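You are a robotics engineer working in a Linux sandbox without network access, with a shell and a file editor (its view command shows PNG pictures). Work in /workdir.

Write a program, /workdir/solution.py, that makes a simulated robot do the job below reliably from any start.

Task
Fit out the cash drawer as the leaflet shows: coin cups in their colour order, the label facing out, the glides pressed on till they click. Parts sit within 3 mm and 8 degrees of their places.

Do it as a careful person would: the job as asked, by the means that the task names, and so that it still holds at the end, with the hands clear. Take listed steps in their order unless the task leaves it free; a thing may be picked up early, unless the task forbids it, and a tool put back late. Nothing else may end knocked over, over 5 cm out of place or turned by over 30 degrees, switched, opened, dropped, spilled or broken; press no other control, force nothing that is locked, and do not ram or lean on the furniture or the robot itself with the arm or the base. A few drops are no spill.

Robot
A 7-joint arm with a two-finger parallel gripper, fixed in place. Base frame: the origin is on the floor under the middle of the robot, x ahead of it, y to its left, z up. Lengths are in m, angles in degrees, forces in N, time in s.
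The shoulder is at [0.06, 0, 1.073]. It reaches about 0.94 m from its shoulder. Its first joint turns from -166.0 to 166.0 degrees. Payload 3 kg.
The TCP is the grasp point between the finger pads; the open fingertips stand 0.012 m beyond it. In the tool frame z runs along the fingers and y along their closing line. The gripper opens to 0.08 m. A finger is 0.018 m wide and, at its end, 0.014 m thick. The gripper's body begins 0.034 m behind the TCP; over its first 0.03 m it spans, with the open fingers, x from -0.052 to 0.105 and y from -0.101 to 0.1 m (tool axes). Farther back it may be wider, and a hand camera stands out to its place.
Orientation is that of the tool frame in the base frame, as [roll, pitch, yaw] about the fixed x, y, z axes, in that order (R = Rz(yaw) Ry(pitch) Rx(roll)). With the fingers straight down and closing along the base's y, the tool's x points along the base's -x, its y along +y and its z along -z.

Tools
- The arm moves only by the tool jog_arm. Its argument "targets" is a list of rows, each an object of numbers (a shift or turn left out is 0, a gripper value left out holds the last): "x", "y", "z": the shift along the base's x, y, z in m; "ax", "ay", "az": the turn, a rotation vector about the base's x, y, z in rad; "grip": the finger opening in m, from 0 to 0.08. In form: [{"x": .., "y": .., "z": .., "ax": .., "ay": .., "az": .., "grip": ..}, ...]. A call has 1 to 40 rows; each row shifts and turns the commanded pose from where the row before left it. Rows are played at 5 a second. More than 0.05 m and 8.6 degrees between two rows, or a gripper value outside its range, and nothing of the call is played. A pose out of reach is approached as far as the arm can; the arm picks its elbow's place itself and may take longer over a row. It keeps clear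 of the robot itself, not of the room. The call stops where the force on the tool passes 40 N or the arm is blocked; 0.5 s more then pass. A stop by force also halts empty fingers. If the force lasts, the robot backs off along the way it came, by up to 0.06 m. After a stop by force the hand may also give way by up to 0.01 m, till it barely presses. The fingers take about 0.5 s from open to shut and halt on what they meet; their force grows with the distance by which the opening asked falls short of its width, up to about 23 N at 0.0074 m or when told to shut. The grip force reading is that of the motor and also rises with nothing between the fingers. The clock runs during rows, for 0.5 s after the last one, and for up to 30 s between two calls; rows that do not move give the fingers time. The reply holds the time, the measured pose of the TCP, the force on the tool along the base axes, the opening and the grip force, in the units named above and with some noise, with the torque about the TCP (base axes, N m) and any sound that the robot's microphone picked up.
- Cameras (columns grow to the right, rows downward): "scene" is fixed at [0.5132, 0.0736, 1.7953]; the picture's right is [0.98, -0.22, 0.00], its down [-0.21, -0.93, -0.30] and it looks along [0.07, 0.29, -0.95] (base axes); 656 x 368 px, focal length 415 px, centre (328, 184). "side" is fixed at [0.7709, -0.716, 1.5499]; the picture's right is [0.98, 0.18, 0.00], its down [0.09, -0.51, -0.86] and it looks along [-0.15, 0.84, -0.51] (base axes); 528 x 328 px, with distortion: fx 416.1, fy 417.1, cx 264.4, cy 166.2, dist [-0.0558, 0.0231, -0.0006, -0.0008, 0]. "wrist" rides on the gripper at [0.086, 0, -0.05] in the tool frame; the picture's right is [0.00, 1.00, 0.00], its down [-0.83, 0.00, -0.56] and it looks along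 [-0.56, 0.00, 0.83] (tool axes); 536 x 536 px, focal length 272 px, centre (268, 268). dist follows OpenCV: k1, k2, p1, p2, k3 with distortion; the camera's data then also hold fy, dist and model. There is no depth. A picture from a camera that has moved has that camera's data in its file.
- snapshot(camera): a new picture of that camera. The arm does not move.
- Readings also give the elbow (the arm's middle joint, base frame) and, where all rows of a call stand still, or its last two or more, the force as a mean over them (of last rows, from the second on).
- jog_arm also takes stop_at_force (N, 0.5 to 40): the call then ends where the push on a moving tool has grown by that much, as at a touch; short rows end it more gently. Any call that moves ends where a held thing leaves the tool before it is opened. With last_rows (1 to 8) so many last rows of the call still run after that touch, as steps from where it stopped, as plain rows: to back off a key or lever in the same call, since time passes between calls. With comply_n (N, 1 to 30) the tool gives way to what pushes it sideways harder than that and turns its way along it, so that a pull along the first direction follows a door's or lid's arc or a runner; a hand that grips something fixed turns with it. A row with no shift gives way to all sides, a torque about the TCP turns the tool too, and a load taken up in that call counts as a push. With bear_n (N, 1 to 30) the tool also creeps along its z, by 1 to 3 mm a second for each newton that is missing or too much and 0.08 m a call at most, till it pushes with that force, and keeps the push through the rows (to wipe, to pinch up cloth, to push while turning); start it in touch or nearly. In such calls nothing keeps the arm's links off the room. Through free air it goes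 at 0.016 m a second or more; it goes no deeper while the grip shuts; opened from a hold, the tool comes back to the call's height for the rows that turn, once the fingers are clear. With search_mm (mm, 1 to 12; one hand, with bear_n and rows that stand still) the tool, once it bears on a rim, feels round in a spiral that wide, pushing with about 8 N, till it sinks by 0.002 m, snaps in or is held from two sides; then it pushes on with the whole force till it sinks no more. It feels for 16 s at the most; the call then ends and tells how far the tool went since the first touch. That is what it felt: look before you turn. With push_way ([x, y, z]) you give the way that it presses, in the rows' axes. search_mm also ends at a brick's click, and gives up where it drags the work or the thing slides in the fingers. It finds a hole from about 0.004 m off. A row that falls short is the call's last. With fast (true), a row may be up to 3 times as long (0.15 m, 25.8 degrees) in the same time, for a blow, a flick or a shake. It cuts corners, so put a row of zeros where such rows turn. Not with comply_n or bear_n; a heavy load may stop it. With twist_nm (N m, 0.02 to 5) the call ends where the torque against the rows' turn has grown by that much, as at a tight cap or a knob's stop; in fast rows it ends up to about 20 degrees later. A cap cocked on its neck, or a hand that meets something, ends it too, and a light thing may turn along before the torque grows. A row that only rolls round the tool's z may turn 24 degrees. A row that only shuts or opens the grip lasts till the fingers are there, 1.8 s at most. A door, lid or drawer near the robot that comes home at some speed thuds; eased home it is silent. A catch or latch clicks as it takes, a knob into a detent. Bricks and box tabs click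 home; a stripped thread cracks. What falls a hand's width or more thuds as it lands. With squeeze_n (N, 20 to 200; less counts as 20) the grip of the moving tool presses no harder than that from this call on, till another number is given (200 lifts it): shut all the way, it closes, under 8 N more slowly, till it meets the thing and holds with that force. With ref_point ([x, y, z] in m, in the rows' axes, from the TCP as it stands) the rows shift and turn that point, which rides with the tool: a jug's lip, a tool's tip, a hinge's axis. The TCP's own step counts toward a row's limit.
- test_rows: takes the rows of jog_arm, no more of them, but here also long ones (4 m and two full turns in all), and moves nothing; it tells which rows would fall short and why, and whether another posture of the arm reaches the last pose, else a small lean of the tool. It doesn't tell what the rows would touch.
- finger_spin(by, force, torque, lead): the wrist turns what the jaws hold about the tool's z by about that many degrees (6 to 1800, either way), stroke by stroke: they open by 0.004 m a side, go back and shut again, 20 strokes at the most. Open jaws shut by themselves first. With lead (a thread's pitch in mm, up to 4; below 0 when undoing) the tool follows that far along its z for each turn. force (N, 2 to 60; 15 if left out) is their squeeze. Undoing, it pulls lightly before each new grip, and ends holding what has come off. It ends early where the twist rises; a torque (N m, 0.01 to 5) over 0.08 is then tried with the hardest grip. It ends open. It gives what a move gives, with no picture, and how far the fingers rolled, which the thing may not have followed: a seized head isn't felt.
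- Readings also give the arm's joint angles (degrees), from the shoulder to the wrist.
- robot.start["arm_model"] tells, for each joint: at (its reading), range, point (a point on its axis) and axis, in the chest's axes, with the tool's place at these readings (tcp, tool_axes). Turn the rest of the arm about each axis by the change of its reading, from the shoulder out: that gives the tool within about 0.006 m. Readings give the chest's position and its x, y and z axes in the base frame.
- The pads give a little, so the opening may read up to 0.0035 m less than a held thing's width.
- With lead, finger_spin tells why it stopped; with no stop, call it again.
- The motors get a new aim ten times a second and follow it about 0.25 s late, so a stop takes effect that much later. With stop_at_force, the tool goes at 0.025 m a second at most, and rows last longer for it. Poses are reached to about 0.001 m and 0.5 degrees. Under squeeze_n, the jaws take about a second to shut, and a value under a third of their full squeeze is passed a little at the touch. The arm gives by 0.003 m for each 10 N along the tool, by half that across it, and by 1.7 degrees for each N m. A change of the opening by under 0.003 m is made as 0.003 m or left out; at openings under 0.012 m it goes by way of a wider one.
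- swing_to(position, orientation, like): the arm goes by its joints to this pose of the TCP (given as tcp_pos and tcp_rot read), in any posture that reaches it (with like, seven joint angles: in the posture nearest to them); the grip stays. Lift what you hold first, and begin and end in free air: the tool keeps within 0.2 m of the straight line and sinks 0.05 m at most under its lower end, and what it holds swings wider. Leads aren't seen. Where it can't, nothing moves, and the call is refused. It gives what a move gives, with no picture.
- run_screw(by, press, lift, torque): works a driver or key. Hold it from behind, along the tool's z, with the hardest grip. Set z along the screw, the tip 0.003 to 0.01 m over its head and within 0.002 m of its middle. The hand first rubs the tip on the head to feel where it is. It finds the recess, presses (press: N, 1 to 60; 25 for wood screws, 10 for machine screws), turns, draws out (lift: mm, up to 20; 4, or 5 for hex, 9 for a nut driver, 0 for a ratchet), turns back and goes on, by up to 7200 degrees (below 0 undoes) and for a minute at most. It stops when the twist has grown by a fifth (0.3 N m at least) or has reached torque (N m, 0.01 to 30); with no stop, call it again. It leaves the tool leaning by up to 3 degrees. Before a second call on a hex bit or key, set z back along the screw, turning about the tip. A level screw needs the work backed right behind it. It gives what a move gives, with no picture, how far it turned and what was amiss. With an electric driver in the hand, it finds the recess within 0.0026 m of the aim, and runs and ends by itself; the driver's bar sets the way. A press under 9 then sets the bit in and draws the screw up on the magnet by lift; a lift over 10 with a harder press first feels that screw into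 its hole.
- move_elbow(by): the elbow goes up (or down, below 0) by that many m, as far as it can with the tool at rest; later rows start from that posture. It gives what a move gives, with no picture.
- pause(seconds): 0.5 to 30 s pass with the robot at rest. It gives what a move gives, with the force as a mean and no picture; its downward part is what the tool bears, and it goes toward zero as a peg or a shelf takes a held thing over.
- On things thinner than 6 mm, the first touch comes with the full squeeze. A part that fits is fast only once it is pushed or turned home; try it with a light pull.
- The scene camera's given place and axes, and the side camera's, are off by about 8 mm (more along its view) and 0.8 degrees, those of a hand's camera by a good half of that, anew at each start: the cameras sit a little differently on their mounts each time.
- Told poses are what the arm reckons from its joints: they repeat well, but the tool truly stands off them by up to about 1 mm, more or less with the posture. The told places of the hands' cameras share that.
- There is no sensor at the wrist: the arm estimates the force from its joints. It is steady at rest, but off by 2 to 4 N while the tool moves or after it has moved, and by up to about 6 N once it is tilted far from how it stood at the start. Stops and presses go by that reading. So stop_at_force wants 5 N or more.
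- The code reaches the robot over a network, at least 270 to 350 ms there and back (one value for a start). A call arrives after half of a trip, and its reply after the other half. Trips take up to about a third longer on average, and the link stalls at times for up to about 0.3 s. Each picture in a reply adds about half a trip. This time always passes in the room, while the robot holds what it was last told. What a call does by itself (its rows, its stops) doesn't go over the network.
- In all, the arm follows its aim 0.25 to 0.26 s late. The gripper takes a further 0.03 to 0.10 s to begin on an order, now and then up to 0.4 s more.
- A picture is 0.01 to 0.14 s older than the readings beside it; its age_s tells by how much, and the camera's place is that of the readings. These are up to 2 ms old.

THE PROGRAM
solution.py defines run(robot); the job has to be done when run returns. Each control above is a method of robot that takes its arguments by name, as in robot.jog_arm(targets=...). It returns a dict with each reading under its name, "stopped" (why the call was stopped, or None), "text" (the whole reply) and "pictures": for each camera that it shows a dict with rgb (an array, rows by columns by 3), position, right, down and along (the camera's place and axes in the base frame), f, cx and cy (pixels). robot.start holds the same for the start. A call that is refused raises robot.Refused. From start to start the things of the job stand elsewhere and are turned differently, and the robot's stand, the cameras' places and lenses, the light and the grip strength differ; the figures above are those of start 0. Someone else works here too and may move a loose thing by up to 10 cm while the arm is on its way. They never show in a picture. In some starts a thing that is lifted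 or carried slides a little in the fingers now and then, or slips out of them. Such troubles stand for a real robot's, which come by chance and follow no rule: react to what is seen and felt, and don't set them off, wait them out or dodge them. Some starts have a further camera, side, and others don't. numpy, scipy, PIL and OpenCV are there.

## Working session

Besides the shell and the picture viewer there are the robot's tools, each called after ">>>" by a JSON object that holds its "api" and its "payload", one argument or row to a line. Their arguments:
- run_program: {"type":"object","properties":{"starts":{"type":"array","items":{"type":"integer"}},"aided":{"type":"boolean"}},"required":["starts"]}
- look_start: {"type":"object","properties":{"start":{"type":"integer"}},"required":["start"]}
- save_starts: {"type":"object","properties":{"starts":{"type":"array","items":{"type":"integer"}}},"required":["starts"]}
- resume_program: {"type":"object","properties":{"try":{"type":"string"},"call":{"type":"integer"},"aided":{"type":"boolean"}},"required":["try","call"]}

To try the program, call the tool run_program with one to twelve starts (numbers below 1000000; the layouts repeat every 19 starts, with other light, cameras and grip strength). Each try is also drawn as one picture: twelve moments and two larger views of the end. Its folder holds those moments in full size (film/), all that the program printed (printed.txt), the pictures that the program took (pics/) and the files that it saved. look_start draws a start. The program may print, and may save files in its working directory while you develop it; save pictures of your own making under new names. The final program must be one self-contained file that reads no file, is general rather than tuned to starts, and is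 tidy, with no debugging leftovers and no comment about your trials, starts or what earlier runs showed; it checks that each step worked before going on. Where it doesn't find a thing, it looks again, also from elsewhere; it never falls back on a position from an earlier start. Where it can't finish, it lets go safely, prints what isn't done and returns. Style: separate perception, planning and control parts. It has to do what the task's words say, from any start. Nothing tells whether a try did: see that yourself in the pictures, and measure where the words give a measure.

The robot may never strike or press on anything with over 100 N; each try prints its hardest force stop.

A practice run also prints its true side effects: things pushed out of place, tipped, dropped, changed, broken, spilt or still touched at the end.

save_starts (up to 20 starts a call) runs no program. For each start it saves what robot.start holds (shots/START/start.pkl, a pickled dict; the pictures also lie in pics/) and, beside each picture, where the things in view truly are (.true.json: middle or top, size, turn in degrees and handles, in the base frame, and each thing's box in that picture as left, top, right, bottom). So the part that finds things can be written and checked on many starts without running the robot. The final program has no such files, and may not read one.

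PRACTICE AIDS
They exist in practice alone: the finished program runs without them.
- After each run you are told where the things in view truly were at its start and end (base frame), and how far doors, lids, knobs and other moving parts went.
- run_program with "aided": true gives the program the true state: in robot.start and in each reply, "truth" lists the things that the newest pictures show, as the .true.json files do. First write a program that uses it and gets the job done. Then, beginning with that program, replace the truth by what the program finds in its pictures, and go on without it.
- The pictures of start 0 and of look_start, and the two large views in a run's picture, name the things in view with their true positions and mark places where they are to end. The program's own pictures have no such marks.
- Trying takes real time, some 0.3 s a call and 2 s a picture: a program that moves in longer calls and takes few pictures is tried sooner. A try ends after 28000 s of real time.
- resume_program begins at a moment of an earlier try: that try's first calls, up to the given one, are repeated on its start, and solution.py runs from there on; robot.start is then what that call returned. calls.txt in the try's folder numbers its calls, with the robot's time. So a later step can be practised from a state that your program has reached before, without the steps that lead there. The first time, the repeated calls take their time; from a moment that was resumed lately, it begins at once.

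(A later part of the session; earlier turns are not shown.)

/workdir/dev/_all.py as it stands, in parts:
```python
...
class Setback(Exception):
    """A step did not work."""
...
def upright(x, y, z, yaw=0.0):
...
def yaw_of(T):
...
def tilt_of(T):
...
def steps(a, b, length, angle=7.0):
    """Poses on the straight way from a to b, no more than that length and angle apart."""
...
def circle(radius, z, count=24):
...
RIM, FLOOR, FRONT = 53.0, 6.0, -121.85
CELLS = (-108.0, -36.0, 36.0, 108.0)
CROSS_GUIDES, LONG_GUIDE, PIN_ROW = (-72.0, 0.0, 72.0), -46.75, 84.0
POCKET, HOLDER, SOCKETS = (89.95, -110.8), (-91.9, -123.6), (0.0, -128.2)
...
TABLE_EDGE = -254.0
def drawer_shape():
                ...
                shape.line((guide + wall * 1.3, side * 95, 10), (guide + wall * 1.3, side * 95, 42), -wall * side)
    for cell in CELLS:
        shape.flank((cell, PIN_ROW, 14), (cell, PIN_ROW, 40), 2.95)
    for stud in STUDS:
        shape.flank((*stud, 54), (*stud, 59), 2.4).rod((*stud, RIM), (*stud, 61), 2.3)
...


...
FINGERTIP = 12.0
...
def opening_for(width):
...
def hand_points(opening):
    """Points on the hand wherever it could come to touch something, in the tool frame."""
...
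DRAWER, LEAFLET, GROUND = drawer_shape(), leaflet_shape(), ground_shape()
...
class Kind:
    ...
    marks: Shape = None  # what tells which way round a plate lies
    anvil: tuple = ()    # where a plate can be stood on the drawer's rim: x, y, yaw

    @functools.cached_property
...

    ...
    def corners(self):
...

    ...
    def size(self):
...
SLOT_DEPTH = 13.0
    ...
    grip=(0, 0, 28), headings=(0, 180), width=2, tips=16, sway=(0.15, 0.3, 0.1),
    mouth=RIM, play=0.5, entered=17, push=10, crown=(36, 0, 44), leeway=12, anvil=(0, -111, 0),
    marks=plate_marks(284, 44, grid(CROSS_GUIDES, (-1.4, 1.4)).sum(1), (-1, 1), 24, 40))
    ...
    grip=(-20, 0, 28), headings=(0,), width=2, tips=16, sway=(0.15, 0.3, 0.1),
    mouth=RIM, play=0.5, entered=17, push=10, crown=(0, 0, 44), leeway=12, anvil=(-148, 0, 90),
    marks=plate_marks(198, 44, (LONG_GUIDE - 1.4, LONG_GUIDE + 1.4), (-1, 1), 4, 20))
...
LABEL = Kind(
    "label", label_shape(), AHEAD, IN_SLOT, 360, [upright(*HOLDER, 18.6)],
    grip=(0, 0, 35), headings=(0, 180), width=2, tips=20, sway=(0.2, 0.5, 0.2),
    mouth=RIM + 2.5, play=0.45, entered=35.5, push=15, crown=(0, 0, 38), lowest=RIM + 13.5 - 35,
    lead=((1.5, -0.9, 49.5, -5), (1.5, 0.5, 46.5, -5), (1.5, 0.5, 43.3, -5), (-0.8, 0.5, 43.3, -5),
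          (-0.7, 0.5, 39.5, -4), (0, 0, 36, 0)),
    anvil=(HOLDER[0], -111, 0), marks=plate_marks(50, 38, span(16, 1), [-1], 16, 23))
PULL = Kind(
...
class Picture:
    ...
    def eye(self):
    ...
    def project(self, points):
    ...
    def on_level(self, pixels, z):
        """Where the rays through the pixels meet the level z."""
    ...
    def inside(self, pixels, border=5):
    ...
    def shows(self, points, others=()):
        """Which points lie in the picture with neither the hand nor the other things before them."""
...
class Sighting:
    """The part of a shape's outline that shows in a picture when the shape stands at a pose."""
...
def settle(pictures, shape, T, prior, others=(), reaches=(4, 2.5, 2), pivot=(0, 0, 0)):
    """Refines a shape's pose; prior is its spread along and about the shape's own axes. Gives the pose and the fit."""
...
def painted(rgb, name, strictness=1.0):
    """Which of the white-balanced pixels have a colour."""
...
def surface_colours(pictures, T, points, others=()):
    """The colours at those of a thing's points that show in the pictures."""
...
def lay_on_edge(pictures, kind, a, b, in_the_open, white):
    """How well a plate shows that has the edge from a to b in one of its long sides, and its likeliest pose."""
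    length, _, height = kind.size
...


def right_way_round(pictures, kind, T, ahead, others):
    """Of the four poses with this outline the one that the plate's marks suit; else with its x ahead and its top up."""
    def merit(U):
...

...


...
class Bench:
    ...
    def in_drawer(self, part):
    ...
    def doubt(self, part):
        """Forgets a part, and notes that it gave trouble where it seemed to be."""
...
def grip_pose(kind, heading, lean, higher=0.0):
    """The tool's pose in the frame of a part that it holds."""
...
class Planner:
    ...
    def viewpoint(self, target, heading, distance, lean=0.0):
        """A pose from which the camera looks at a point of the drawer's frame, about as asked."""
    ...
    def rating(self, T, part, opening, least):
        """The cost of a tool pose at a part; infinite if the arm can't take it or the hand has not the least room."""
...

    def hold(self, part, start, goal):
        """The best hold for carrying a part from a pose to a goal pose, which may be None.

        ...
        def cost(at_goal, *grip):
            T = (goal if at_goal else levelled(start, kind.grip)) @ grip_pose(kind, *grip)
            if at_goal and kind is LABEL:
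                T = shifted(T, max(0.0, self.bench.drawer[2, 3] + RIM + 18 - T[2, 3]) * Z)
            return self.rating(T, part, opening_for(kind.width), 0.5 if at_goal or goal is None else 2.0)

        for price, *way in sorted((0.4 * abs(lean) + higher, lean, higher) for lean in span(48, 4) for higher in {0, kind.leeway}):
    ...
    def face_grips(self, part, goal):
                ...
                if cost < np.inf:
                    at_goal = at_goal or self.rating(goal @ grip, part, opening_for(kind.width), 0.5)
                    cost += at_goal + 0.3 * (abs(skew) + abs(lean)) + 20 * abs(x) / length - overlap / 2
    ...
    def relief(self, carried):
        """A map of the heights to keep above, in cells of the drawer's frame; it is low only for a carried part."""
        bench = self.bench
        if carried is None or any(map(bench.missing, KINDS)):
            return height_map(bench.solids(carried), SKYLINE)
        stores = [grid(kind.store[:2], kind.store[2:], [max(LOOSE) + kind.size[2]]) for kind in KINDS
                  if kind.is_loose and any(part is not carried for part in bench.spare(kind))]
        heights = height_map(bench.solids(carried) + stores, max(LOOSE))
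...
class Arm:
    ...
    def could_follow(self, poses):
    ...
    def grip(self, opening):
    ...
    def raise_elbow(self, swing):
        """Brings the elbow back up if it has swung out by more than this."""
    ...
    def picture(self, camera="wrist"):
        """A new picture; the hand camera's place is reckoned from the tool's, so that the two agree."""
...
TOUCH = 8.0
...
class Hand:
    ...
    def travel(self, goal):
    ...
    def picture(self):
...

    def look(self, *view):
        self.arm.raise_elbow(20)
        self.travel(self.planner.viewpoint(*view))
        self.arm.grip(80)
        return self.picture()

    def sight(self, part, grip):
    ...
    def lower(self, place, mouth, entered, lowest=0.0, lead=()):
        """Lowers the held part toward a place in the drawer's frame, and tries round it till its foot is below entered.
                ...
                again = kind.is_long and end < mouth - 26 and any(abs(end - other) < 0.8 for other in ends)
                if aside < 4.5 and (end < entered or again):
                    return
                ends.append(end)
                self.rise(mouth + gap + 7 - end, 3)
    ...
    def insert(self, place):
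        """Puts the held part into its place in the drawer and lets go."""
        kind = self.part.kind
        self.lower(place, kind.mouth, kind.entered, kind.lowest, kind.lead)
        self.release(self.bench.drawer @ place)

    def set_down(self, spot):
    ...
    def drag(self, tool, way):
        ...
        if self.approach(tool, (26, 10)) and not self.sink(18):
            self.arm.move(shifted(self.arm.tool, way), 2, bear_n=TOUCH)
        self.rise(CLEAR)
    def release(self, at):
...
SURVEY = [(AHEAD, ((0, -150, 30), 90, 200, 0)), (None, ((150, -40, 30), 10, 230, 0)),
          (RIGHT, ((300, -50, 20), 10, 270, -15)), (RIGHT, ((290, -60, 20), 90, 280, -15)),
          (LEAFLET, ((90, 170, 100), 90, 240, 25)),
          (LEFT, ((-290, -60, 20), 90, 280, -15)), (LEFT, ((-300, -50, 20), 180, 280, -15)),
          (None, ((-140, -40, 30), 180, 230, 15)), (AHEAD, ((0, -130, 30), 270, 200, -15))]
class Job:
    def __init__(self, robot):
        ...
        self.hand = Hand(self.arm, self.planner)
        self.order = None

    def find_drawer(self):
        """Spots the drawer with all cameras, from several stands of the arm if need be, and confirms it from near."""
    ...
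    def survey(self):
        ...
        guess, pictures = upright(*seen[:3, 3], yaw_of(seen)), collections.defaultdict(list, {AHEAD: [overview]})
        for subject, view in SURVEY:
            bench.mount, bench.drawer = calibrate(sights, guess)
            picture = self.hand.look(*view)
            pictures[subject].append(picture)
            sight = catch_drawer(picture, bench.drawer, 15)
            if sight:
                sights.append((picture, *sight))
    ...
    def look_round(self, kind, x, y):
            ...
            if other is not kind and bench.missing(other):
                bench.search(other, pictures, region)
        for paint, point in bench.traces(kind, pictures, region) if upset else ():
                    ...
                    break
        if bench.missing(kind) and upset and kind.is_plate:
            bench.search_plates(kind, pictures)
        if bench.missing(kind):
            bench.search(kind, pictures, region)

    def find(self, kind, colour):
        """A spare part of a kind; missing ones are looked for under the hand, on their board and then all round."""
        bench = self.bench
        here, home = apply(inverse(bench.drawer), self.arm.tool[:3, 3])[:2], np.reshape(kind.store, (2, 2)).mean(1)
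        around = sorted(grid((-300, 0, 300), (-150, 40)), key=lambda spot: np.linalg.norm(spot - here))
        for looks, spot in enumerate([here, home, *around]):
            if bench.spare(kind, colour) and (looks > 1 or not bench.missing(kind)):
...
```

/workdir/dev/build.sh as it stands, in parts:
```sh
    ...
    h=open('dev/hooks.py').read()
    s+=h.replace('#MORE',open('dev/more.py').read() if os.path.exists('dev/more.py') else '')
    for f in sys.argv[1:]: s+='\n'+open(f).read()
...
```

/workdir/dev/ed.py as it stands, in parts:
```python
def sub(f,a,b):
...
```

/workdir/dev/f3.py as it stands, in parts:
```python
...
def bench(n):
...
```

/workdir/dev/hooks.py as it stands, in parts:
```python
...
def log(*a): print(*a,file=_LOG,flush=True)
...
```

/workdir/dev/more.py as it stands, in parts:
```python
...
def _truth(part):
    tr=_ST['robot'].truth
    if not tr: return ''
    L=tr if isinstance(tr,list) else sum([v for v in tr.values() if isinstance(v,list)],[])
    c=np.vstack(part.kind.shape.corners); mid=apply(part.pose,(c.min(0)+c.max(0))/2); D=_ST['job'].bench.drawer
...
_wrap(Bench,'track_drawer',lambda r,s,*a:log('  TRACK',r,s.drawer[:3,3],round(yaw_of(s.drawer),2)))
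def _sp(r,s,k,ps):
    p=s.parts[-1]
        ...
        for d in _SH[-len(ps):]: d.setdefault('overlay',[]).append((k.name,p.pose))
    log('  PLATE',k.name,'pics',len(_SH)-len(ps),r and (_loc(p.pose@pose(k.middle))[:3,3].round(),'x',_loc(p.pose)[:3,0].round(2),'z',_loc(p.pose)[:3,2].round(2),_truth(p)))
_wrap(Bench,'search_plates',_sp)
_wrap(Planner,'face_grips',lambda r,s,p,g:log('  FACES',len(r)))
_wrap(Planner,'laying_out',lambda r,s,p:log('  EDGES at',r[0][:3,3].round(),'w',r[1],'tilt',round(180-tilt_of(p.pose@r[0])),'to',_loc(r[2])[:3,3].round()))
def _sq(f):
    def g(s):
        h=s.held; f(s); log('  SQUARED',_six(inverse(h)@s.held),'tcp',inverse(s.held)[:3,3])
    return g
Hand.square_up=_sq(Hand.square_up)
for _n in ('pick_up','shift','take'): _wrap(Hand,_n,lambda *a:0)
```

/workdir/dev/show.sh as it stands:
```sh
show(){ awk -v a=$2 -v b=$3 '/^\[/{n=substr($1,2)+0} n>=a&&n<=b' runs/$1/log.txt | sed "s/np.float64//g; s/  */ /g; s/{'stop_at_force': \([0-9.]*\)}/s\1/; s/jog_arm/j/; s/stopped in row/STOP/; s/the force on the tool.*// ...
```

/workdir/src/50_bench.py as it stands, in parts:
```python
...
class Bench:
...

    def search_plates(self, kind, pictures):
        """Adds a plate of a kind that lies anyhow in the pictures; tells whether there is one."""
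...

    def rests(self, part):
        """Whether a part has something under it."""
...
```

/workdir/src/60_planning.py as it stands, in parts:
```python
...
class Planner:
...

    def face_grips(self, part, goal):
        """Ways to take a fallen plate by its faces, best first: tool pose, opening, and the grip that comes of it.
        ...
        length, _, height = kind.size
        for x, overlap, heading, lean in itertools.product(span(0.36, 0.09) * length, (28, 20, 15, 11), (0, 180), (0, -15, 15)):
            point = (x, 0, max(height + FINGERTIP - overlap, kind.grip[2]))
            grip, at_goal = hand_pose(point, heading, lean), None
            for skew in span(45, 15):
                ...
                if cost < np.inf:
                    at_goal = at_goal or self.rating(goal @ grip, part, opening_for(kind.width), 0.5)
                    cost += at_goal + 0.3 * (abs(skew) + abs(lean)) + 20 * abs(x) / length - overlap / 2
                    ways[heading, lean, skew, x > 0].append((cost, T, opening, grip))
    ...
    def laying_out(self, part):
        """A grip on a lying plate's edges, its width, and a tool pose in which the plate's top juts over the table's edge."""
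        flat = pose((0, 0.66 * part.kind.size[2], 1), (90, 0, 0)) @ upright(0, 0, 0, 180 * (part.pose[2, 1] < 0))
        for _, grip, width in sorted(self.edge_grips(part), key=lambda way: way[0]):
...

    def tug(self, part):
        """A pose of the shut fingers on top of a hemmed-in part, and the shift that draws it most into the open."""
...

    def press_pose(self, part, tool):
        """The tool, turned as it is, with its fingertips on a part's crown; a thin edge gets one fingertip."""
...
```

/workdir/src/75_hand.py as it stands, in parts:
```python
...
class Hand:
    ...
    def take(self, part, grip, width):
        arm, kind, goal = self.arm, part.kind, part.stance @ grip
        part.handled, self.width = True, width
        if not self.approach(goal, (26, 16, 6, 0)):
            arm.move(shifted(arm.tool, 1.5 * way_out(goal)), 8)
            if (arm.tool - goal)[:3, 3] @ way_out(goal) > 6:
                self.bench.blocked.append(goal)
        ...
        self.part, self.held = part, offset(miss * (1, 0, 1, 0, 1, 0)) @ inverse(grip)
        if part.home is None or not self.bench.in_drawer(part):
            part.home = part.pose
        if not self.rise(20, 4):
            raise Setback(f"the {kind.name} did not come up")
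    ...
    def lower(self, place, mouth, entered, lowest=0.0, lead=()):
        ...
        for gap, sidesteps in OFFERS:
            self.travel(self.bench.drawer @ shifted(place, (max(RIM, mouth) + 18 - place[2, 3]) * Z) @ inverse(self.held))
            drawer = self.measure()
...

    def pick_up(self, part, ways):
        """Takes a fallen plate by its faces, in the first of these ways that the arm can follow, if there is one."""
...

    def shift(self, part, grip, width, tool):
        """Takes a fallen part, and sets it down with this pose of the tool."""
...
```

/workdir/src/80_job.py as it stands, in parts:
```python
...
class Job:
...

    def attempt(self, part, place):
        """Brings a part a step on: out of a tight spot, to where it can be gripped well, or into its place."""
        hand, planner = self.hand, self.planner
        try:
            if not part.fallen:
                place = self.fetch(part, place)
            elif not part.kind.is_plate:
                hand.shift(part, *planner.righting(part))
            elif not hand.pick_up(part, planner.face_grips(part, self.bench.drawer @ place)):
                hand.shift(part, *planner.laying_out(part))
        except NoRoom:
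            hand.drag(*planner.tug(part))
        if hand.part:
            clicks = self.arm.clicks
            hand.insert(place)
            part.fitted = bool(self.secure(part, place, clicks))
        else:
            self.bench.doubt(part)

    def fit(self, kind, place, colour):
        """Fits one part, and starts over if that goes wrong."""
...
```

```bash
cd /workdir; cat > src/48_plates.py <<'P'
# ----------------------------------------------------------------------------
# Perception: fallen plates, by the straight edges that are new in a picture
#
# A pair is a picture and an earlier one from the same viewpoint.
# ----------------------------------------------------------------------------

def new_edges(pair, points, runs):
    """From 0 to 1: how much more clearly than before edges pass through points in these directions."""
    def contrast(picture):
        pixels = picture.project(points)
        normals = unit((picture.project(points + 0.1 * runs) - pixels)[..., ::-1] * (1, -1))
        return picture.contrast(pixels, normals, 0, 1.3), picture.inside(pixels)

    (now, inside), (before, _) = map(contrast, pair)
    return np.maximum(now - before, 0) * inside


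def straight_edges(pairs, table, shortest, longest):
    """The ends of new straight edges over the table, none too steep, each with the pairs that show it best."""
    heights, edges = table + grid(*[np.arange(0, 100, 2)] * 2)[..., None], []
    for pair in pairs:
        for segment in cv2.createLineSegmentDetector().detect(pair[0].rgb[..., 0].copy())[0].reshape(-1, 2, 2):
            ends = pair[0].on_level(segment, heights)
            lengths, runs = np.linalg.norm(ends[:, 1] - ends[:, 0], axis=1), unit(ends[:, 1] - ends[:, 0])
            keep = (lengths > shortest) & (lengths < longest) & (abs(runs[:, 2]) < 0.5)
            points, runs = np.linspace(ends[keep, 0], ends[keep, 1], 10, axis=1), runs[keep, None]
            if keep.any() and np.linalg.norm(segment[1] - segment[0]) > 0.7 * shortest and new_edges(pair, points[:1], runs[:1]).mean() > 0.2:
                scores = np.array([new_edges(other, points, runs).mean(1) for other in pairs])
                best = scores.sum(0).argmax()
                if np.sort(scores[:, best])[-2] > 0.15:
                    edges.append((*ends[keep][best], [pairs[i] for i in np.argsort(-scores[:, best])[:4]]))
    return edges


def plate_outline(kind, poses):
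    """For each pose of a plate: points on its four sides, the sides' directions there, and points on its face."""
    length, _, height = kind.size
    along, turns = span(0.45, 0.1), np.swapaxes(poses[:, :3, :3], 1, 2)
    sides = np.vstack([grid([0], (-0.5, 0.5), along)[:, (2, 0, 1)], grid((-0.5, 0.5), [0], along)])
    face = grid(along, [0], span(0.4, 0.4))
    sides, face = ((kind.middle + points * (length, 0, height)) @ turns + poses[:, None, :3, 3] for points in (sides, face))
    return sides, np.repeat([X, Z], 2 * len(along), 0) @ turns, face


def lay_on_edge(kind, a, b, pairs, in_the_open):
    """How well a plate shows that has the edge from a to b in one of its long sides, and its likeliest pose."""
    along, slides = unit(b - a), span((kind.size[0] - np.linalg.norm(b - a)) / 2 + 4, 2)
    frame, aside = pose((a + b) / 2), unit(np.cross(Z, along))
    frame[:3, :3] = np.c_[along, aside, np.cross(along, aside)]
    poses = np.array([[frame @ pose(turn=(roll, 0, 0))] * len(slides) for roll in range(0, 360, 4)])
    poses[..., :3, 3] += slides[:, None] * along
    poses = poses.reshape(-1, 4, 4)
    points, runs, _ = plate_outline(kind, poses)
    keep, scores = in_the_open(points).all(1), np.zeros(len(poses))
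    if keep.any():
        scores[keep] = np.sqrt(sum(new_edges(pair, points[keep], runs[keep]) for pair in pairs).reshape(keep.sum(), 4, -1).mean(2)).mean(1)
    return scores.max(), poses[scores.argmax()]


def plate_merit(pairs, kind, T, others, white):
    """From 0 to 1: how clearly a plate's four sides are new edges, with grey between them."""
    (points,), (runs,), (face,) = plate_outline(kind, T[None])
    facing = [pair for pair in pairs if abs(unit(pair[0].eye - face.mean(0)) @ T[:3, 1]) > 0.2] or pairs
    shown = np.reshape([pair[0].shows(points, others) for pair in facing], (len(facing), 4, -1))
    edges = shown * np.reshape([new_edges(pair, points, runs) for pair in facing], shown.shape)
    colours = surface_colours([pair[0] for pair in facing], np.eye(4), face, others) / white
    grey = painted(colours, "grey").mean() if len(colours) > 20 else 0
    return grey * np.sqrt((edges.sum((0, 2)) + 0.2) / (shown.sum((0, 2)) + 4)).mean() ** 2


def right_way_round(pictures, kind, T, ahead, others):
    """Of the four poses with this outline the one that the plate's marks suit; else with its x ahead and its top up."""
    def merit(U):
        seen = [Sighting(picture, kind.marks, U, others) for picture in pictures]
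        marked = sum((view.scores(U[None], 0.7)[0] - 0.15) * len(view.points) / len(kind.marks.points) for view in seen)
        return marked + 0.04 * U[:3, 0] @ ahead + 0.04 * U[2, 2]

    return max((T @ about(kind.middle, (0, 0, 0, *turn)) for turn in (0 * X, *180 * np.eye(3))), key=merit)
P
python - <<'P'
import sys,re; sys.path.insert(0,'dev')
from ed import sub
s=open('src/50_bench.py').read()
a=s.index('    def search_plates('); b=s.index('    def rests(')
s=s[:a]+'''    def search_plates(self, kind, pairs):
        """Adds a plate of a kind that lies anyhow and is new in these pairs of pictures; tells whether there is one."""
        pictures, others = [pair[0] for pair in pairs], [*self.things(), (GROUND, self.drawer)]
        ground = cv2.erode(height_map([*self.solids(), *GROUND.corners], 0), np.ones((3, 3)))

        def in_the_open(points):
            local = apply(inverse(self.drawer), points)
            return (local[..., 2] > ground[cells(local)] - 4) & (local[..., 1] < 135 + 200 * (abs(local[..., 0]) > 220))

        edges = straight_edges(pairs, self.drawer[2, 3], 12 + 0.15 * kind.size[0], kind.size[0] + 6)
        tried, found = [], []
        for score, T in sorted((lay_on_edge(kind, *edge, in_the_open) for edge in edges), key=lambda guess: -guess[0]):
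            middle = apply(T, kind.middle)
            if len(tried) < 15 and score > 0 and all(np.linalg.norm(middle - other) > 3 for other in tried):
                tried.append(middle)
                part = Part(kind, settle(pictures, kind.sheet, T, (2, 2, 2, 3, 1, 1), others, pivot=kind.middle)[0], astray=True)
                if self.lies_free(part):
                    found.append((plate_merit(pairs, kind, part.pose, others, self.white) - 0.03 * self.troubles(part), part))
        merit, part = max(found, key=lambda candidate: candidate[0], default=(0, None))
        if merit > 0.15:
            part.pose = right_way_round(pictures, kind, part.pose, (self.drawer @ kind.places[0])[:3, 0], others)
            self.parts.append(part)
        return merit > 0.15

    def lies_free(self, part):
        """Whether a plate rests on something, and neither cuts through a thing nor is one with a known plate."""
        face = plate_outline(part.kind, part.pose[None])[2][0]
        room = [min(shape.distance(apply(inverse(T), [point])) for shape, T in self.things()) for point in face]
        return np.median(room) > 2.5 and min(room) > -2 and self.rests(part)

'''+s[b:]
open('src/50_bench.py','w').write(s)
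sub('20_shapes','''    for cell in CELLS:
        shape.rod((cell, PIN_ROW, 0), (cell, PIN_ROW, 45), 3)
''','''    shape.margin = -2.5
    for cell in CELLS:
        shape.rod((cell, PIN_ROW, 0), (cell, PIN_ROW, 45), 3)
''')
sub('75_hand','''    def look(self, *view):
        self.arm.raise_elbow(20)
        self.travel(self.planner.viewpoint(*view))
        self.arm.grip(80)
        return self.picture()
''','''    def look_from(self, tool):
        self.arm.raise_elbow(20)
        self.travel(tool)
        self.arm.grip(80)
        return self.picture()

    def look(self, *view):
        return self.look_from(self.planner.viewpoint(*view))
''')
sub('80_job','''        self.order = None

''','''        self.order, self.album = None, []

''')
sub('80_job','''            pictures[subject].append(picture)
''','''            pictures[subject].append(picture)
            self.album += [picture] * (subject is not LEAFLET)
''')
sub('80_job','''        for subject, view in SURVEY:''','''        self.album = [overview]
        for subject, view in SURVEY:''')
sub('80_job','''        if bench.missing(kind) and upset and kind.is_plate:
            bench.search_plates(kind, pictures)
        if bench.missing(kind):
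            bench.search(kind, pictures, region)
''','''        if bench.missing(kind):
            bench.search(kind, pictures, region if kind.is_loose else kind.store)

    def look_for_plate(self, kind):
        """Takes the survey's pictures again, and finds a plate by what has changed, or else back in its slot."""
        pairs = [(self.hand.look_from(before.tool), before) for before in self.album]
        if not self.bench.search_plates(kind, pairs):
            self.bench.search(kind, [pair[0] for pair in pairs], kind.store)
''')
sub('80_job','''                bench.search(other, pictures, region)''','''                bench.search(other, pictures, region if other.is_loose else other.store)''')
sub('80_job','''        bench = self.bench
        here, home =''','''        bench = self.bench
        if kind.is_plate and kind in bench.upset and bench.missing(kind):
            with contextlib.suppress(Setback):
                self.look_for_plate(kind)
        here, home =''')
# the label's grip at its goal
sub('60_planning','''            T = (goal if at_goal else levelled(start, kind.grip)) @ grip_pose(kind, *grip)
            if at_goal and kind is LABEL:
                T = shifted(T, max(0.0, self.bench.drawer[2, 3] + RIM + 18 - T[2, 3]) * Z)
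            return self.rating(T, part, opening_for(kind.width), 0.5 if at_goal or goal is None else 2.0)
''','''            if at_goal:
                return self.goal_rating(goal @ grip_pose(kind, *grip), part)
            return self.rating(levelled(start, kind.grip) @ grip_pose(kind, *grip), part, opening_for(kind.width), 0.5 if goal is None else 2.0)
''')
sub('60_planning','''    def hold(self, part, start, goal):''','''    def goal_rating(self, T, part):
        """The cost of a tool pose in which a part is at its goal; the label is let go before the fingers meet the rim."""
        if part.kind is LABEL:
            T = shifted(T, max(0.0, self.bench.drawer[2, 3] + RIM + 18 - T[2, 3]) * Z)
        return self.rating(T, part, opening_for(part.kind.width), 0.5)

    def hold(self, part, start, goal):''')
sub('60_planning','self.rating(goal @ grip, part, opening_for(kind.width), 0.5)','self.goal_rating(goal @ grip, part)')
sub('75_hand','bear_n=TOUCH)','bear_n=TOUCH, stop_at_force=2 * TOUCH)')
sub('75_hand','''                if aside < 4.5 and (end < entered or again):
                    return
''','''                if aside < 4.5 and (end < entered or again):
                    return shifted(self.bench.drawer @ place, ((drawer - self.bench.drawer) @ place)[:3, 3] * (1, 1, 0))
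''')
sub('75_hand','''        self.lower(place, kind.mouth, kind.entered, kind.lowest, kind.lead)
        self.release(self.bench.drawer @ place)
''','''        self.release(self.lower(place, kind.mouth, kind.entered, kind.lowest, kind.lead))
''')
s=open('dev/more.py').read()
s=s.replace("def _sp(r,s,k,ps):","_merits=[]\n_wrap(_G,'plate_merit',lambda r,*a:_merits.append(round(float(r),2)))\ndef _sp(r,s,k,ps):").replace("_truth(p)))\n_wrap(Bench,'search_plates'","_truth(p)),sorted(_merits)[::-1][:3]); _merits.clear()\n_wrap(Bench,'search_plates'")
s=s.replace("    tr=_ST['robot'].truth\n","    tr=_ST['robot'].truth\n    if part.astray: tr=[t for d in _SH[-9:] for t in (d['truth'] if isinstance(d['truth'],list) else sum([v for v in (d['truth'] or {}).values() if isinstance(v,list)],[]))]\n")
open('dev/more.py','w').write(s)
P
grep -n "def span" -A3 src/10_geometry.py; source dev/show.sh; awk '/FACES 48/{c++} c==2' runs/033_start73/log.txt | grep -v "^\[.*test" | sed -n 14,44p | sed "s/  */ /g; s/{'stop_at_force': \([0-9.]*\)}/s\1/; s/jog_arm/j/; s/stopped in row/STOP/; s/the force on the tool.*//; s/ q=.*//; s/F \[.*\] op/op/" | cut -c1-110
```

```text
97:def span(half, step):
98-    n = int(round(half / step))
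99-    return np.arange(-n, n + 1) * step
100-
[517] j 30 s8.0 [-149.14 0.42 100.32] op 0.0029 STOP 20: 
 SQUARED [-0.02 -0.08 -2.12 -0.1 0.02 -0. ] tcp [ 0.41 -0. 47.32]
[518] j 7 [-71.65 -0.05 117.72] op 0.0029 
[520] pic 72 t=1200.1
 drawer_in [-0.28 -0.12 -0.12] [0.07 0.06 0.05] 0.99 410
[521] j 5 s8.0 [-71.15 -0.82 107.22] op 0.0029 
[522] j 5 s8.0 [-71.65 0.52 102.32] op 0.0029 
[523] j 3 s8.0 [-72.14 0.02 102.72] op 0.0029 
[524] j 34 s8.0 [-73.06 2.64 85.82] op 0.0029 STOP 14: 
[525] j 8 [-72.92 0.24 109.62] op 0.0029 
[526] j 3 [-71.57 0.31 117.72] op 0.0029 
[528] pic 73 t=1214.6
 drawer_in [-0.01 -0.24 -0.33] [0.06 0.03 0.09] 0.95 397
[529] j 5 s8.0 [-71.86 0.59 110.72] op 0.0029 
[530] j 5 s8.0 [-71.93 0.52 104.42] op 0.0029 
[531] j 36 s8.0 [-72.28 1.16 85.42] op 0.0029 STOP 17: 
[532] j 9 [-72.49 -0.05 111.92] op 0.0029 
[533] j 2 s8.0 [-70.94 -0.05 110.82] op 0.0029 
[534] j 5 s8.0 [-70.66 0.24 105.42] op 0.0029 
[535] j 3 s8.0 [-71.65 0.09 105.92] op 0.0029 
[536] j 37 s8.0 [-71.5 1.23 82.32] op 0.0029 STOP 19: 
[537] j 10 [-71.36 0.09 111.92] op 0.0029 
[538] j 2 s8.0 [-72.78 0.38 110.42] op 0.0029 
[539] j 5 s8.0 [-72.35 0.38 105.62] op 0.0029 
[540] j 3 s8.0 [-72.71 -0.12 105.22] op 0.0029 
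[541] j 36 s8.0 [-72.71 0.59 82.72] op 0.0029 STOP 20: 
[542] j 10 [-72.07 -0.19 112.12] op 0.0029 
[543] j 2 s8.0 [-72.78 0.8 110.62] op 0.0029 
[544] j 5 s8.0 [-72.07 -0.33 105.12] op 0.0029 
[545] j 3 s8.0 [-71.64 1.37 105.12] op 0.0029 
[546] j 3 s8.0 [-71.79 0.94 104.72] op 0.0029 
```

```bash
cd /workdir; python - <<'P'
import sys; sys.path.insert(0,'dev')
from q33 import *
R,P=load_run('033_start73'); ims=[]
for i in (49,55,60,69,81):
    print(i,[(t['name'][:5],t['yaw'],t['tilt']) for t in truths(R['shots'][i:i+1]) if 'div' in t['name']])
for i in (49,50,69,71,81,82):
    n,T=R['shots'][i]['overlay'][0]; k=KIND[n]; ims.append(draw(P[i],[(k.sheet,T),(k.marks,T)],scale=400,label=i))
mont(ims,3)
P
```

```text
49 [('long ', -16.0, 83), ('cross', 45.0, 0), ('cross', 45.0, 0), ('cross', 45.0, 0)]
55 [('long ', -45.0, 10), ('cross', 45.0, 0), ('cross', 45.0, 0), ('cross', 45.0, 0)]
60 [('long ', -45.0, 0), ('cross', 47.0, 91), ('cross', 45.0, 0), ('cross', 45.0, 0)]
69 [('long ', -45.0, 0), ('cross', 135.0, 90), ('cross', 45.0, 0), ('cross', 45.0, 0)]
81 [('long ', -45.0, 1), ('cross', 45.0, 22), ('cross', 45.0, 0), ('cross', 45.0, 0)]
```

View /workdir/view/a.png

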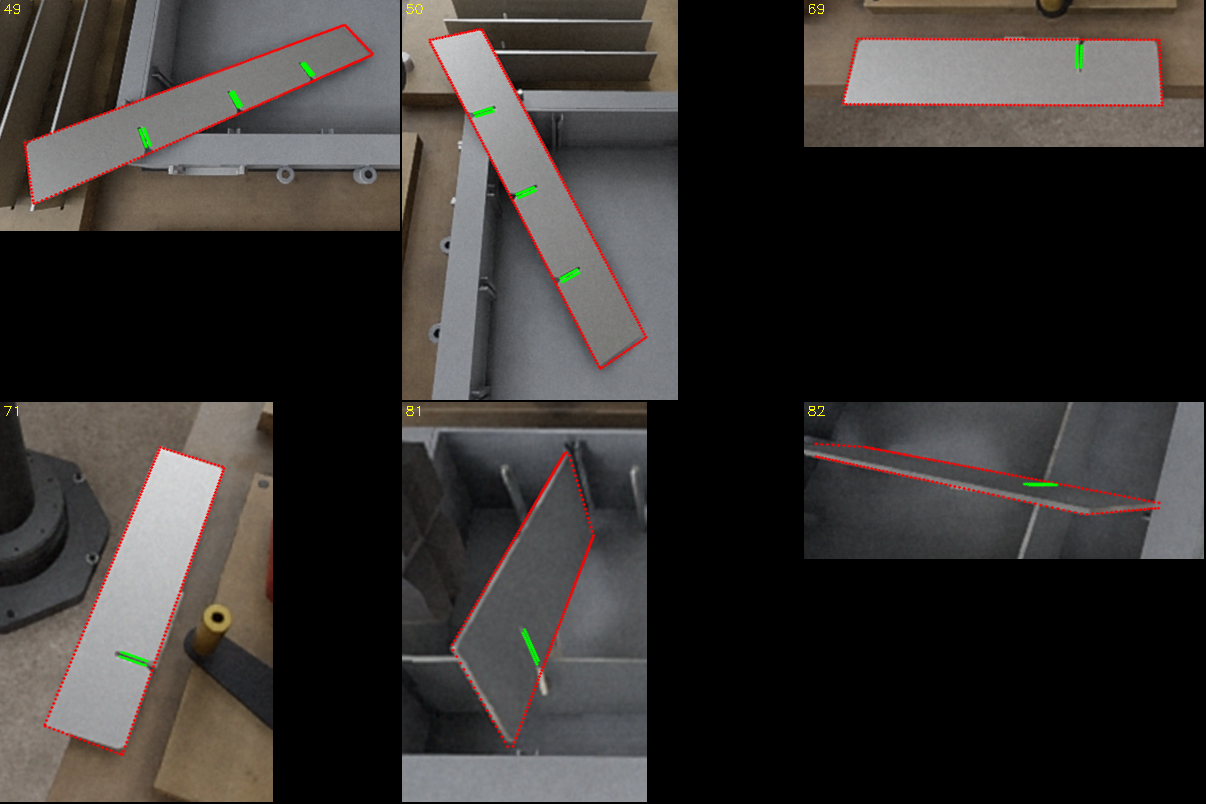

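```bash
cd /workdir; awk '/FACES 61/{c++} c==1' runs/033_start73/log.txt | grep -E "the force on the tool|drawer_in|TAKEN" | head -24 | sed "s/  */ /g; s/{'stop_at_force': \([0-9.]*\)}/s\1/; s/jog_arm/j/; s/stopped in row/STOP/; s/the force on the tool.*//; s/ q=.*//" | cut -c1-110; python dev/v.py 033_start73 3 400 60 82 84
```

```text
 TAKEN cross divider None [-69.21 -13.08 38.18 -22.12 8.92 89.81] heading 89 lean 21 [-0.75 0. 0.07 0. 0.12 0.
[660] j 30 s8.0 [-148.23 0.63 81.42] F [-1.8, 1.9, 0.6] op 0.0021 STOP 21: 
 drawer_in [-0.18 0.44 -0.15] [-0.02 0.02 -0.05] 0.93 337
[664] j 5 s8.0 [-72.07 -0.9 94.42] F [0.4, -0.2, 2.6] op 0.0021 STOP 5: 
 drawer_in [-0.35 0.25 0.06] [-0.04 0.01 -0.04] 0.95 323
[675] j 36 s8.0 [-72.42 1.44 79.32] F [0.4, 0.3, 2.0] op 0.0021 STOP 9: 
[679] j 36 s8.0 [-71.57 0.87 79.12] F [0.1, 1.8, 2.2] op 0.0021 STOP 10: 
[683] j 36 s8.0 [-72.85 1.01 78.82] F [0.6, 0.6, 2.7] op 0.0021 STOP 10: 
[688] j 36 s8.0 [-72.42 0.73 78.72] F [0.7, 0.9, 4.5] op 0.0021 STOP 10: 
[692] j 36 s8.0 [-71.72 -0.54 79.12] F [-0.2, 2.0, 2.1] op 0.0021 STOP 10: 
 drawer_in [-0.07 0.44 -0.01] [-0.07 -0.01 -0.03] 0.95 348
[699] j 39 s8.0 [-72. 0.17 78.82] F [-0.7, 0.8, 2.3] op 0.0021 STOP 13: 
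[705] j 39 s8.0 [-70.51 0.94 78.32] F [0.5, 2.9, 2.0] op 0.0021 STOP 13: 
[711] j 39 s8.0 [-72.99 1.01 77.82] F [0.2, 0.2, -0.1] op 0.0021 STOP 12: 
[716] j 39 s8.0 [-70.94 -0.47 60.12] F [-1.2, 0.6, 1.7] op 0.0021 STOP 24: 
[721] j 39 s8.0 [-72.85 -0.26 56.62] F [-0.6, -0.2, 4.5] op 0.0021 STOP 26: 
[725] j 39 s8.0 [-70.87 0.31 56.72] F [-1.1, 1.3, 2.3] op 0.0021 STOP 27: 
[733] j 39 s8.0 [-72.99 0.17 56.72] F [0.0, 1.1, 2.4] op 0.0021 STOP 27: 
[738] j 39 s8.0 [-72.07 0.38 57.32] F [-0.5, -0.7, 1.1] op 0.0021 STOP 24: 
[742] j 40 s8.0 [-72.14 -0.97 56.42] F [-0.1, 0.3, 0.3] op 0.0021 STOP 27: 
[744] j 40 s8.0 [-71.93 -0.75 56.42] F [-1.1, 0.6, 0.6] op 0.0021 STOP 31: 
```

View /workdir/view/a.png

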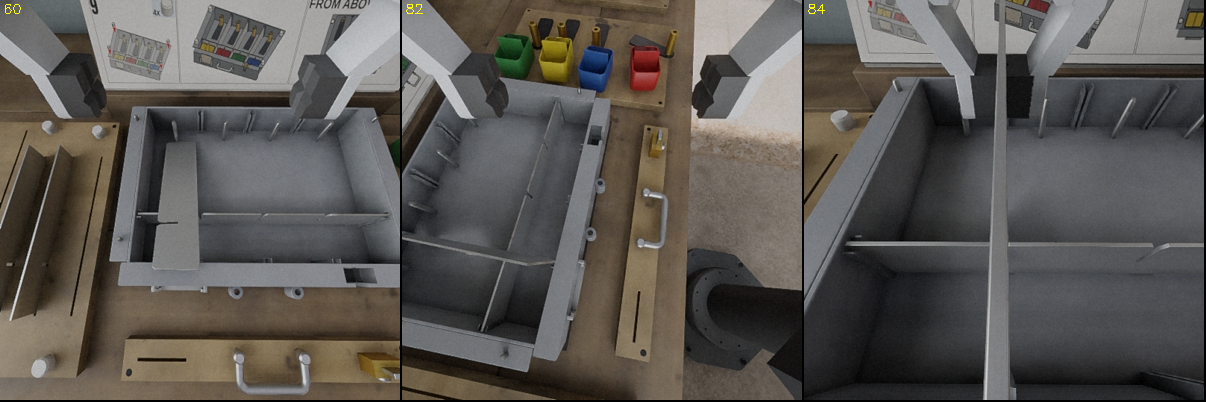

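```bash
cd /workdir; python - <<'P'
import sys,re; sys.path.insert(0,'dev')
from ed import sub
sub('25_kinds','''    anvil: tuple = ()    # where a plate can be stood on the drawer's rim: x, y, yaw
''','')
sub('25_kinds',' leeway=12, anvil=(0, -111, 0),',' leeway=12,')
sub('25_kinds',' leeway=12, anvil=(-148, 0, 90),',' leeway=12,')
sub('25_kinds','    anvil=(HOLDER[0], -111, 0), marks=','    marks=')
s=open('src/75_hand.py').read()
a=s.index('    def pick_up('); b=s.index('    def shift(')
s=s[:a]+'''    def reslot(self, part, ways):
        """Puts a fallen plate back in its slot, gripped in the first of these ways that the arm can follow, if any."""
        for tool, opening, grip in ways:
            hover = shifted(tool, HOVER * way_out(tool))
            if self.arm.could_follow(self.planner.route(self.arm.tool, hover, hand_points(80), None) + steps(hover, tool, 30)):
                self.travel(hover)
                self.arm.grip(opening)
                part.pose = tool @ inverse(grip)
                self.take(part, grip, part.kind.width)
                self.square_up(part.home @ pose((0, 6, SLOT_DEPTH)))
                self.set_down(part.home)
                return True
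        return False

    def square_up(self, spot):
        """Stands the held plate on a board, which levels it in the fingers and shows how deep they hold it."""
        self.travel(shifted(spot, 25 * Z) @ inverse(self.held))
        touched = not self.sink(45)
        self.confirm_hold()
        if not touched:
            raise Setback(f"the {self.part.kind.name} is not held as was thought")
        T = levelled(self.arm.tool @ self.held, inverse(self.held)[:3, 3])
        self.held = inverse(self.arm.tool) @ shifted(T, (spot - T)[2, 3] * Z)

'''+s[b:]
open('src/75_hand.py','w').write(s)
sub('75_hand','''        if part.home is None or not self.bench.in_drawer(part):
''','''        if not part.astray and (part.home is None or not self.bench.in_drawer(part)):
''')
sub('75_hand','''            self.travel(self.bench.drawer @ shifted(place, (max(RIM, mouth) + 18 - place[2, 3]) * Z) @ inverse(self.held))''',
'''            self.travel(self.bench.drawer @ shifted(place, (max(RIM, mouth) + 18 - place[2, 3]) * Z) @ inverse(self.held))''')
sub('50_bench','''            self.parts.append(part)
        return merit > 0.15
''','''            part.home = [other.home for other in self.misses if other.kind is kind and other.home is not None][-1]
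            self.parts.append(part)
        return merit > 0.15
''')
sub('75_hand','''        part.handled, self.width = True, width
''','''        part.handled, self.width = True, width
        if not part.astray and (part.home is None or not self.bench.in_drawer(part)):
            part.home = part.pose
''')
sub('75_hand','''        if not part.astray and (part.home is None or not self.bench.in_drawer(part)):
            part.home = part.pose
        if not self.rise(20, 4):''','''        if not self.rise(20, 4):''')
sub('80_job','''        if kind.is_plate and kind in bench.upset and bench.missing(kind):''','''        if kind.is_plate and bench.missing(kind) and any(part.kind is kind and part.handled for part in bench.misses):''')
s=open('src/80_job.py').read()
a=s.index('    def attempt('); b=s.index('    def fit(')
s=s[:a]+'''    def attempt(self, part, place):
        """Brings a part a step on: out of a tight spot, to where it can be gripped well, or into its place."""
        hand, planner = self.hand, self.planner
        try:
            if not part.fallen:
                place, clicks = self.fetch(part, place), self.arm.clicks
                hand.insert(place)
                part.fitted = bool(self.secure(part, place, clicks))
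                return
            if part.astray and hand.reslot(part, planner.face_grips(part)):
                return
            hand.shift(part, *(planner.laying_out(part) if part.astray else planner.righting(part)))
        except NoRoom:
            hand.drag(*planner.tug(part))
        self.bench.doubt(part)

'''+s[b:]
open('src/80_job.py','w').write(s)
sub('60_planning','def face_grips(self, part, goal):','def face_grips(self, part):')
sub('60_planning','self.goal_rating(goal @ grip, part)\n                    cost','self.rating(part.home @ grip, part, opening_for(kind.width), 0.5)\n                    cost')
sub('60_planning','grip, at_goal = hand_pose(point, heading, lean), None','grip, at_home = hand_pose(point, heading, lean), None')
sub('60_planning','at_goal = at_goal or self.rating','at_home = at_home or self.rating')
sub('60_planning','cost += at_goal + 0.3','cost += at_home + 0.3')
sub('60_planning','(28, 20, 15, 11)','(28, 20, 15, 13, 11)')
sub('60_planning','0.66 * part.kind.size[2]','0.61 * part.kind.size[2]')
# undo goal_rating
sub('60_planning','''    def goal_rating(self, T, part):
        """The cost of a tool pose in which a part is at its goal; the label is let go before the fingers meet the rim."""
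        if part.kind is LABEL:
            T = shifted(T, max(0.0, self.bench.drawer[2, 3] + RIM + 18 - T[2, 3]) * Z)
        return self.rating(T, part, opening_for(part.kind.width), 0.5)

''','')
sub('60_planning','''            if at_goal:
                return self.goal_rating(goal @ grip_pose(kind, *grip), part)
            return self.rating(levelled(start, kind.grip) @ grip_pose(kind, *grip), part, opening_for(kind.width), 0.5 if goal is None else 2.0)
''','''            T = (goal if at_goal else levelled(start, kind.grip)) @ grip_pose(kind, *grip)
            if at_goal and kind is LABEL:
                T = shifted(T, max(0.0, self.bench.drawer[2, 3] + RIM + 18 - T[2, 3]) * Z)
            return self.rating(T, part, opening_for(kind.width), 0.5 if at_goal or goal is None else 2.0)
''')
s=open('src/60_planning.py').read()
a=s.index('    def tug('); b=s.index('    def press_pose(')
s=s[:a]+'''    def slides(self, part):
        """The shifts, the shortest first, after which a lying plate could be taken by its edges."""
        drawer, start = self.bench.drawer, part.pose
        heights = height_map([*self.bench.solids(part), *GROUND.corners], 0)
        sides = plate_outline(part.kind, (inverse(drawer) @ start)[None])[0][0]
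        flat = pose(turn=(math.copysign(90, start[2, 1]), 0, 0)) @ pose(-part.kind.middle)
        for way in np.vstack([circle(length, 0, 12) for length in (15, 30, 50, 80)]) if abs(start[2, 1]) > 0.7 else ():
            levels = [heights[cells(sides + share * way)].max() for share in (0.5, 0.75, 1)]
            part.pose = drawer @ upright(*(sides.mean(0) + way)[:2], levels[-1] + 1, yaw_of(inverse(drawer) @ start)) @ flat
            fits = max(levels) < sides[:, 2].max() + 1 and sides[:, 1].mean() + way[1] > TABLE_EDGE + 20 and any(self.edge_grips(part))
            part.pose = start
            if fits:
                yield drawer[:3, :3] @ way

    def escapes(self, part):
        """The shifts that draw a part into the open, the best first."""
        middle = apply(part.pose, part.kind.middle)

        def room(point):
            return min(self.clearance(point[None], part), self.off_ground(point + circle(0.1, 0, 1)) + 8, 35)

        ways = [way for way in np.vstack([circle(length, 0, 16) for length in (10, 20, 35)]) @ self.bench.drawer[:3, :3].T
                if all(room(middle + share * way) > room(middle) - 1 for share in (0.25, 0.5, 0.75))]
        return sorted(ways, key=lambda way: 0.05 * np.linalg.norm(way) - room(middle + way))

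    def tug(self, part):
        """A pose of the shut fingers on top of a hemmed-in part, and a shift that frees it."""
        body = apply(part.pose, part.kind.shape.corners[0])
        middle, top = body.mean(0), body[:, 2].max()
        for way in self.slides(part) if part.kind.is_plate else self.escapes(part):
            for ahead, heading in itertools.product((0, 5), range(0, 360, 15)):
                T = hand_pose((*middle[:2], top + FINGERTIP) + ahead * unit(way), heading)
                if all(self.rating(shifted(T, share * way), part, 0, 0.5) < np.inf for share in (0, 0.5, 1)):
                    return T, way
        raise Setback(f"the {part.kind.name} is hemmed in")

'''+s[b:]
open('src/60_planning.py','w').write(s)
s=open('dev/more.py').read()
s=s.replace("lambda r,s,p,g:log('  FACES'","lambda r,s,p:log('  FACES'").replace("    def g(s):\n        h=s.held; f(s);","    def g(s,T):\n        h=s.held; f(s,T);").replace("('pick_up','shift'","('reslot','shift'")
open('dev/more.py','w').write(s)
s=open('dev/x_inject.py').read().replace(">260",">330"); open('dev/x_inject.py','w').write(s)
P
dev/build.sh; cat > dev/q37.py <<'P'
from q33 import *
for a in sys.argv[1:]:
    run,i=a.split(':'); i=int(i); R,P,b,pl=restore(run,i); n,T=R['shots'][i]['overlay'][0]; k=KIND[n]; D=inverse(b.drawer); t0=time.time()
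    p=Part(k,T,astray=True,home=b.drawer@(upright(-110,-195,5) if k is LABEL else upright(-212,-52,5,90))); b.parts.append(p)
    F=pl.face_grips(p); s=f'{a} {n} {apply(D@T,k.middle).round()} {tilt_of(T):.0f}: faces {len(F)}'
    if F: s+=f' op {F[0][1]} at {F[0][2][:3,3].round()} tilt {180-tilt_of(F[0][0]):.0f}'
    else:
        try: g,w,U=pl.laying_out(p); s+=f' EDGE w {w} at {g[:3,3].round()} tilt {180-tilt_of(T@g):.0f} to {apply(D,U[:3,3]).round()}'
        except NoRoom:
            try: U,w=pl.tug(p); s+=f' TUG {apply(D,U[:3,3]).round()} {(w@D[:3,:3].T).round()}'
            except Setback: s+=' HEMMED'
    print(s,f'{time.time()-t0:.0f}s',flush=True)
P
python dev/q37.py 033_start72:18 033_start72:102 033_start73:15 033_start73:21 033_start73:36 033_start74:59 033_start74:71
```

```text
2390 lines
033_start72:18 label [ 305. -247.    1.] 91: faces 40 op 21 at [-9.  0. 35.] tilt 76 3s
033_start72:102 cross divider [-35.   4.   8.] 86: faces 0 HEMMED 0s
033_start73:15 label [ -62. -148.    1.] 92: faces 0 HEMMED 0s
033_start73:21 label [ -71. -155.    2.] 91: faces 0 HEMMED 0s
033_start73:36 label [ 305. -247.    1.] 91: faces 0 HEMMED 0s
033_start74:59 cross divider [-180.  -49.   12.] 120: faces 0 TUG [-180.  -49.   37.] [-15. -26.   0.] 2s
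033_start74:71 cross divider [-207.  -46.   23.] 80: faces 0 TUG [-207.  -46.   40.] [-13.   7.   0.] 3s
```

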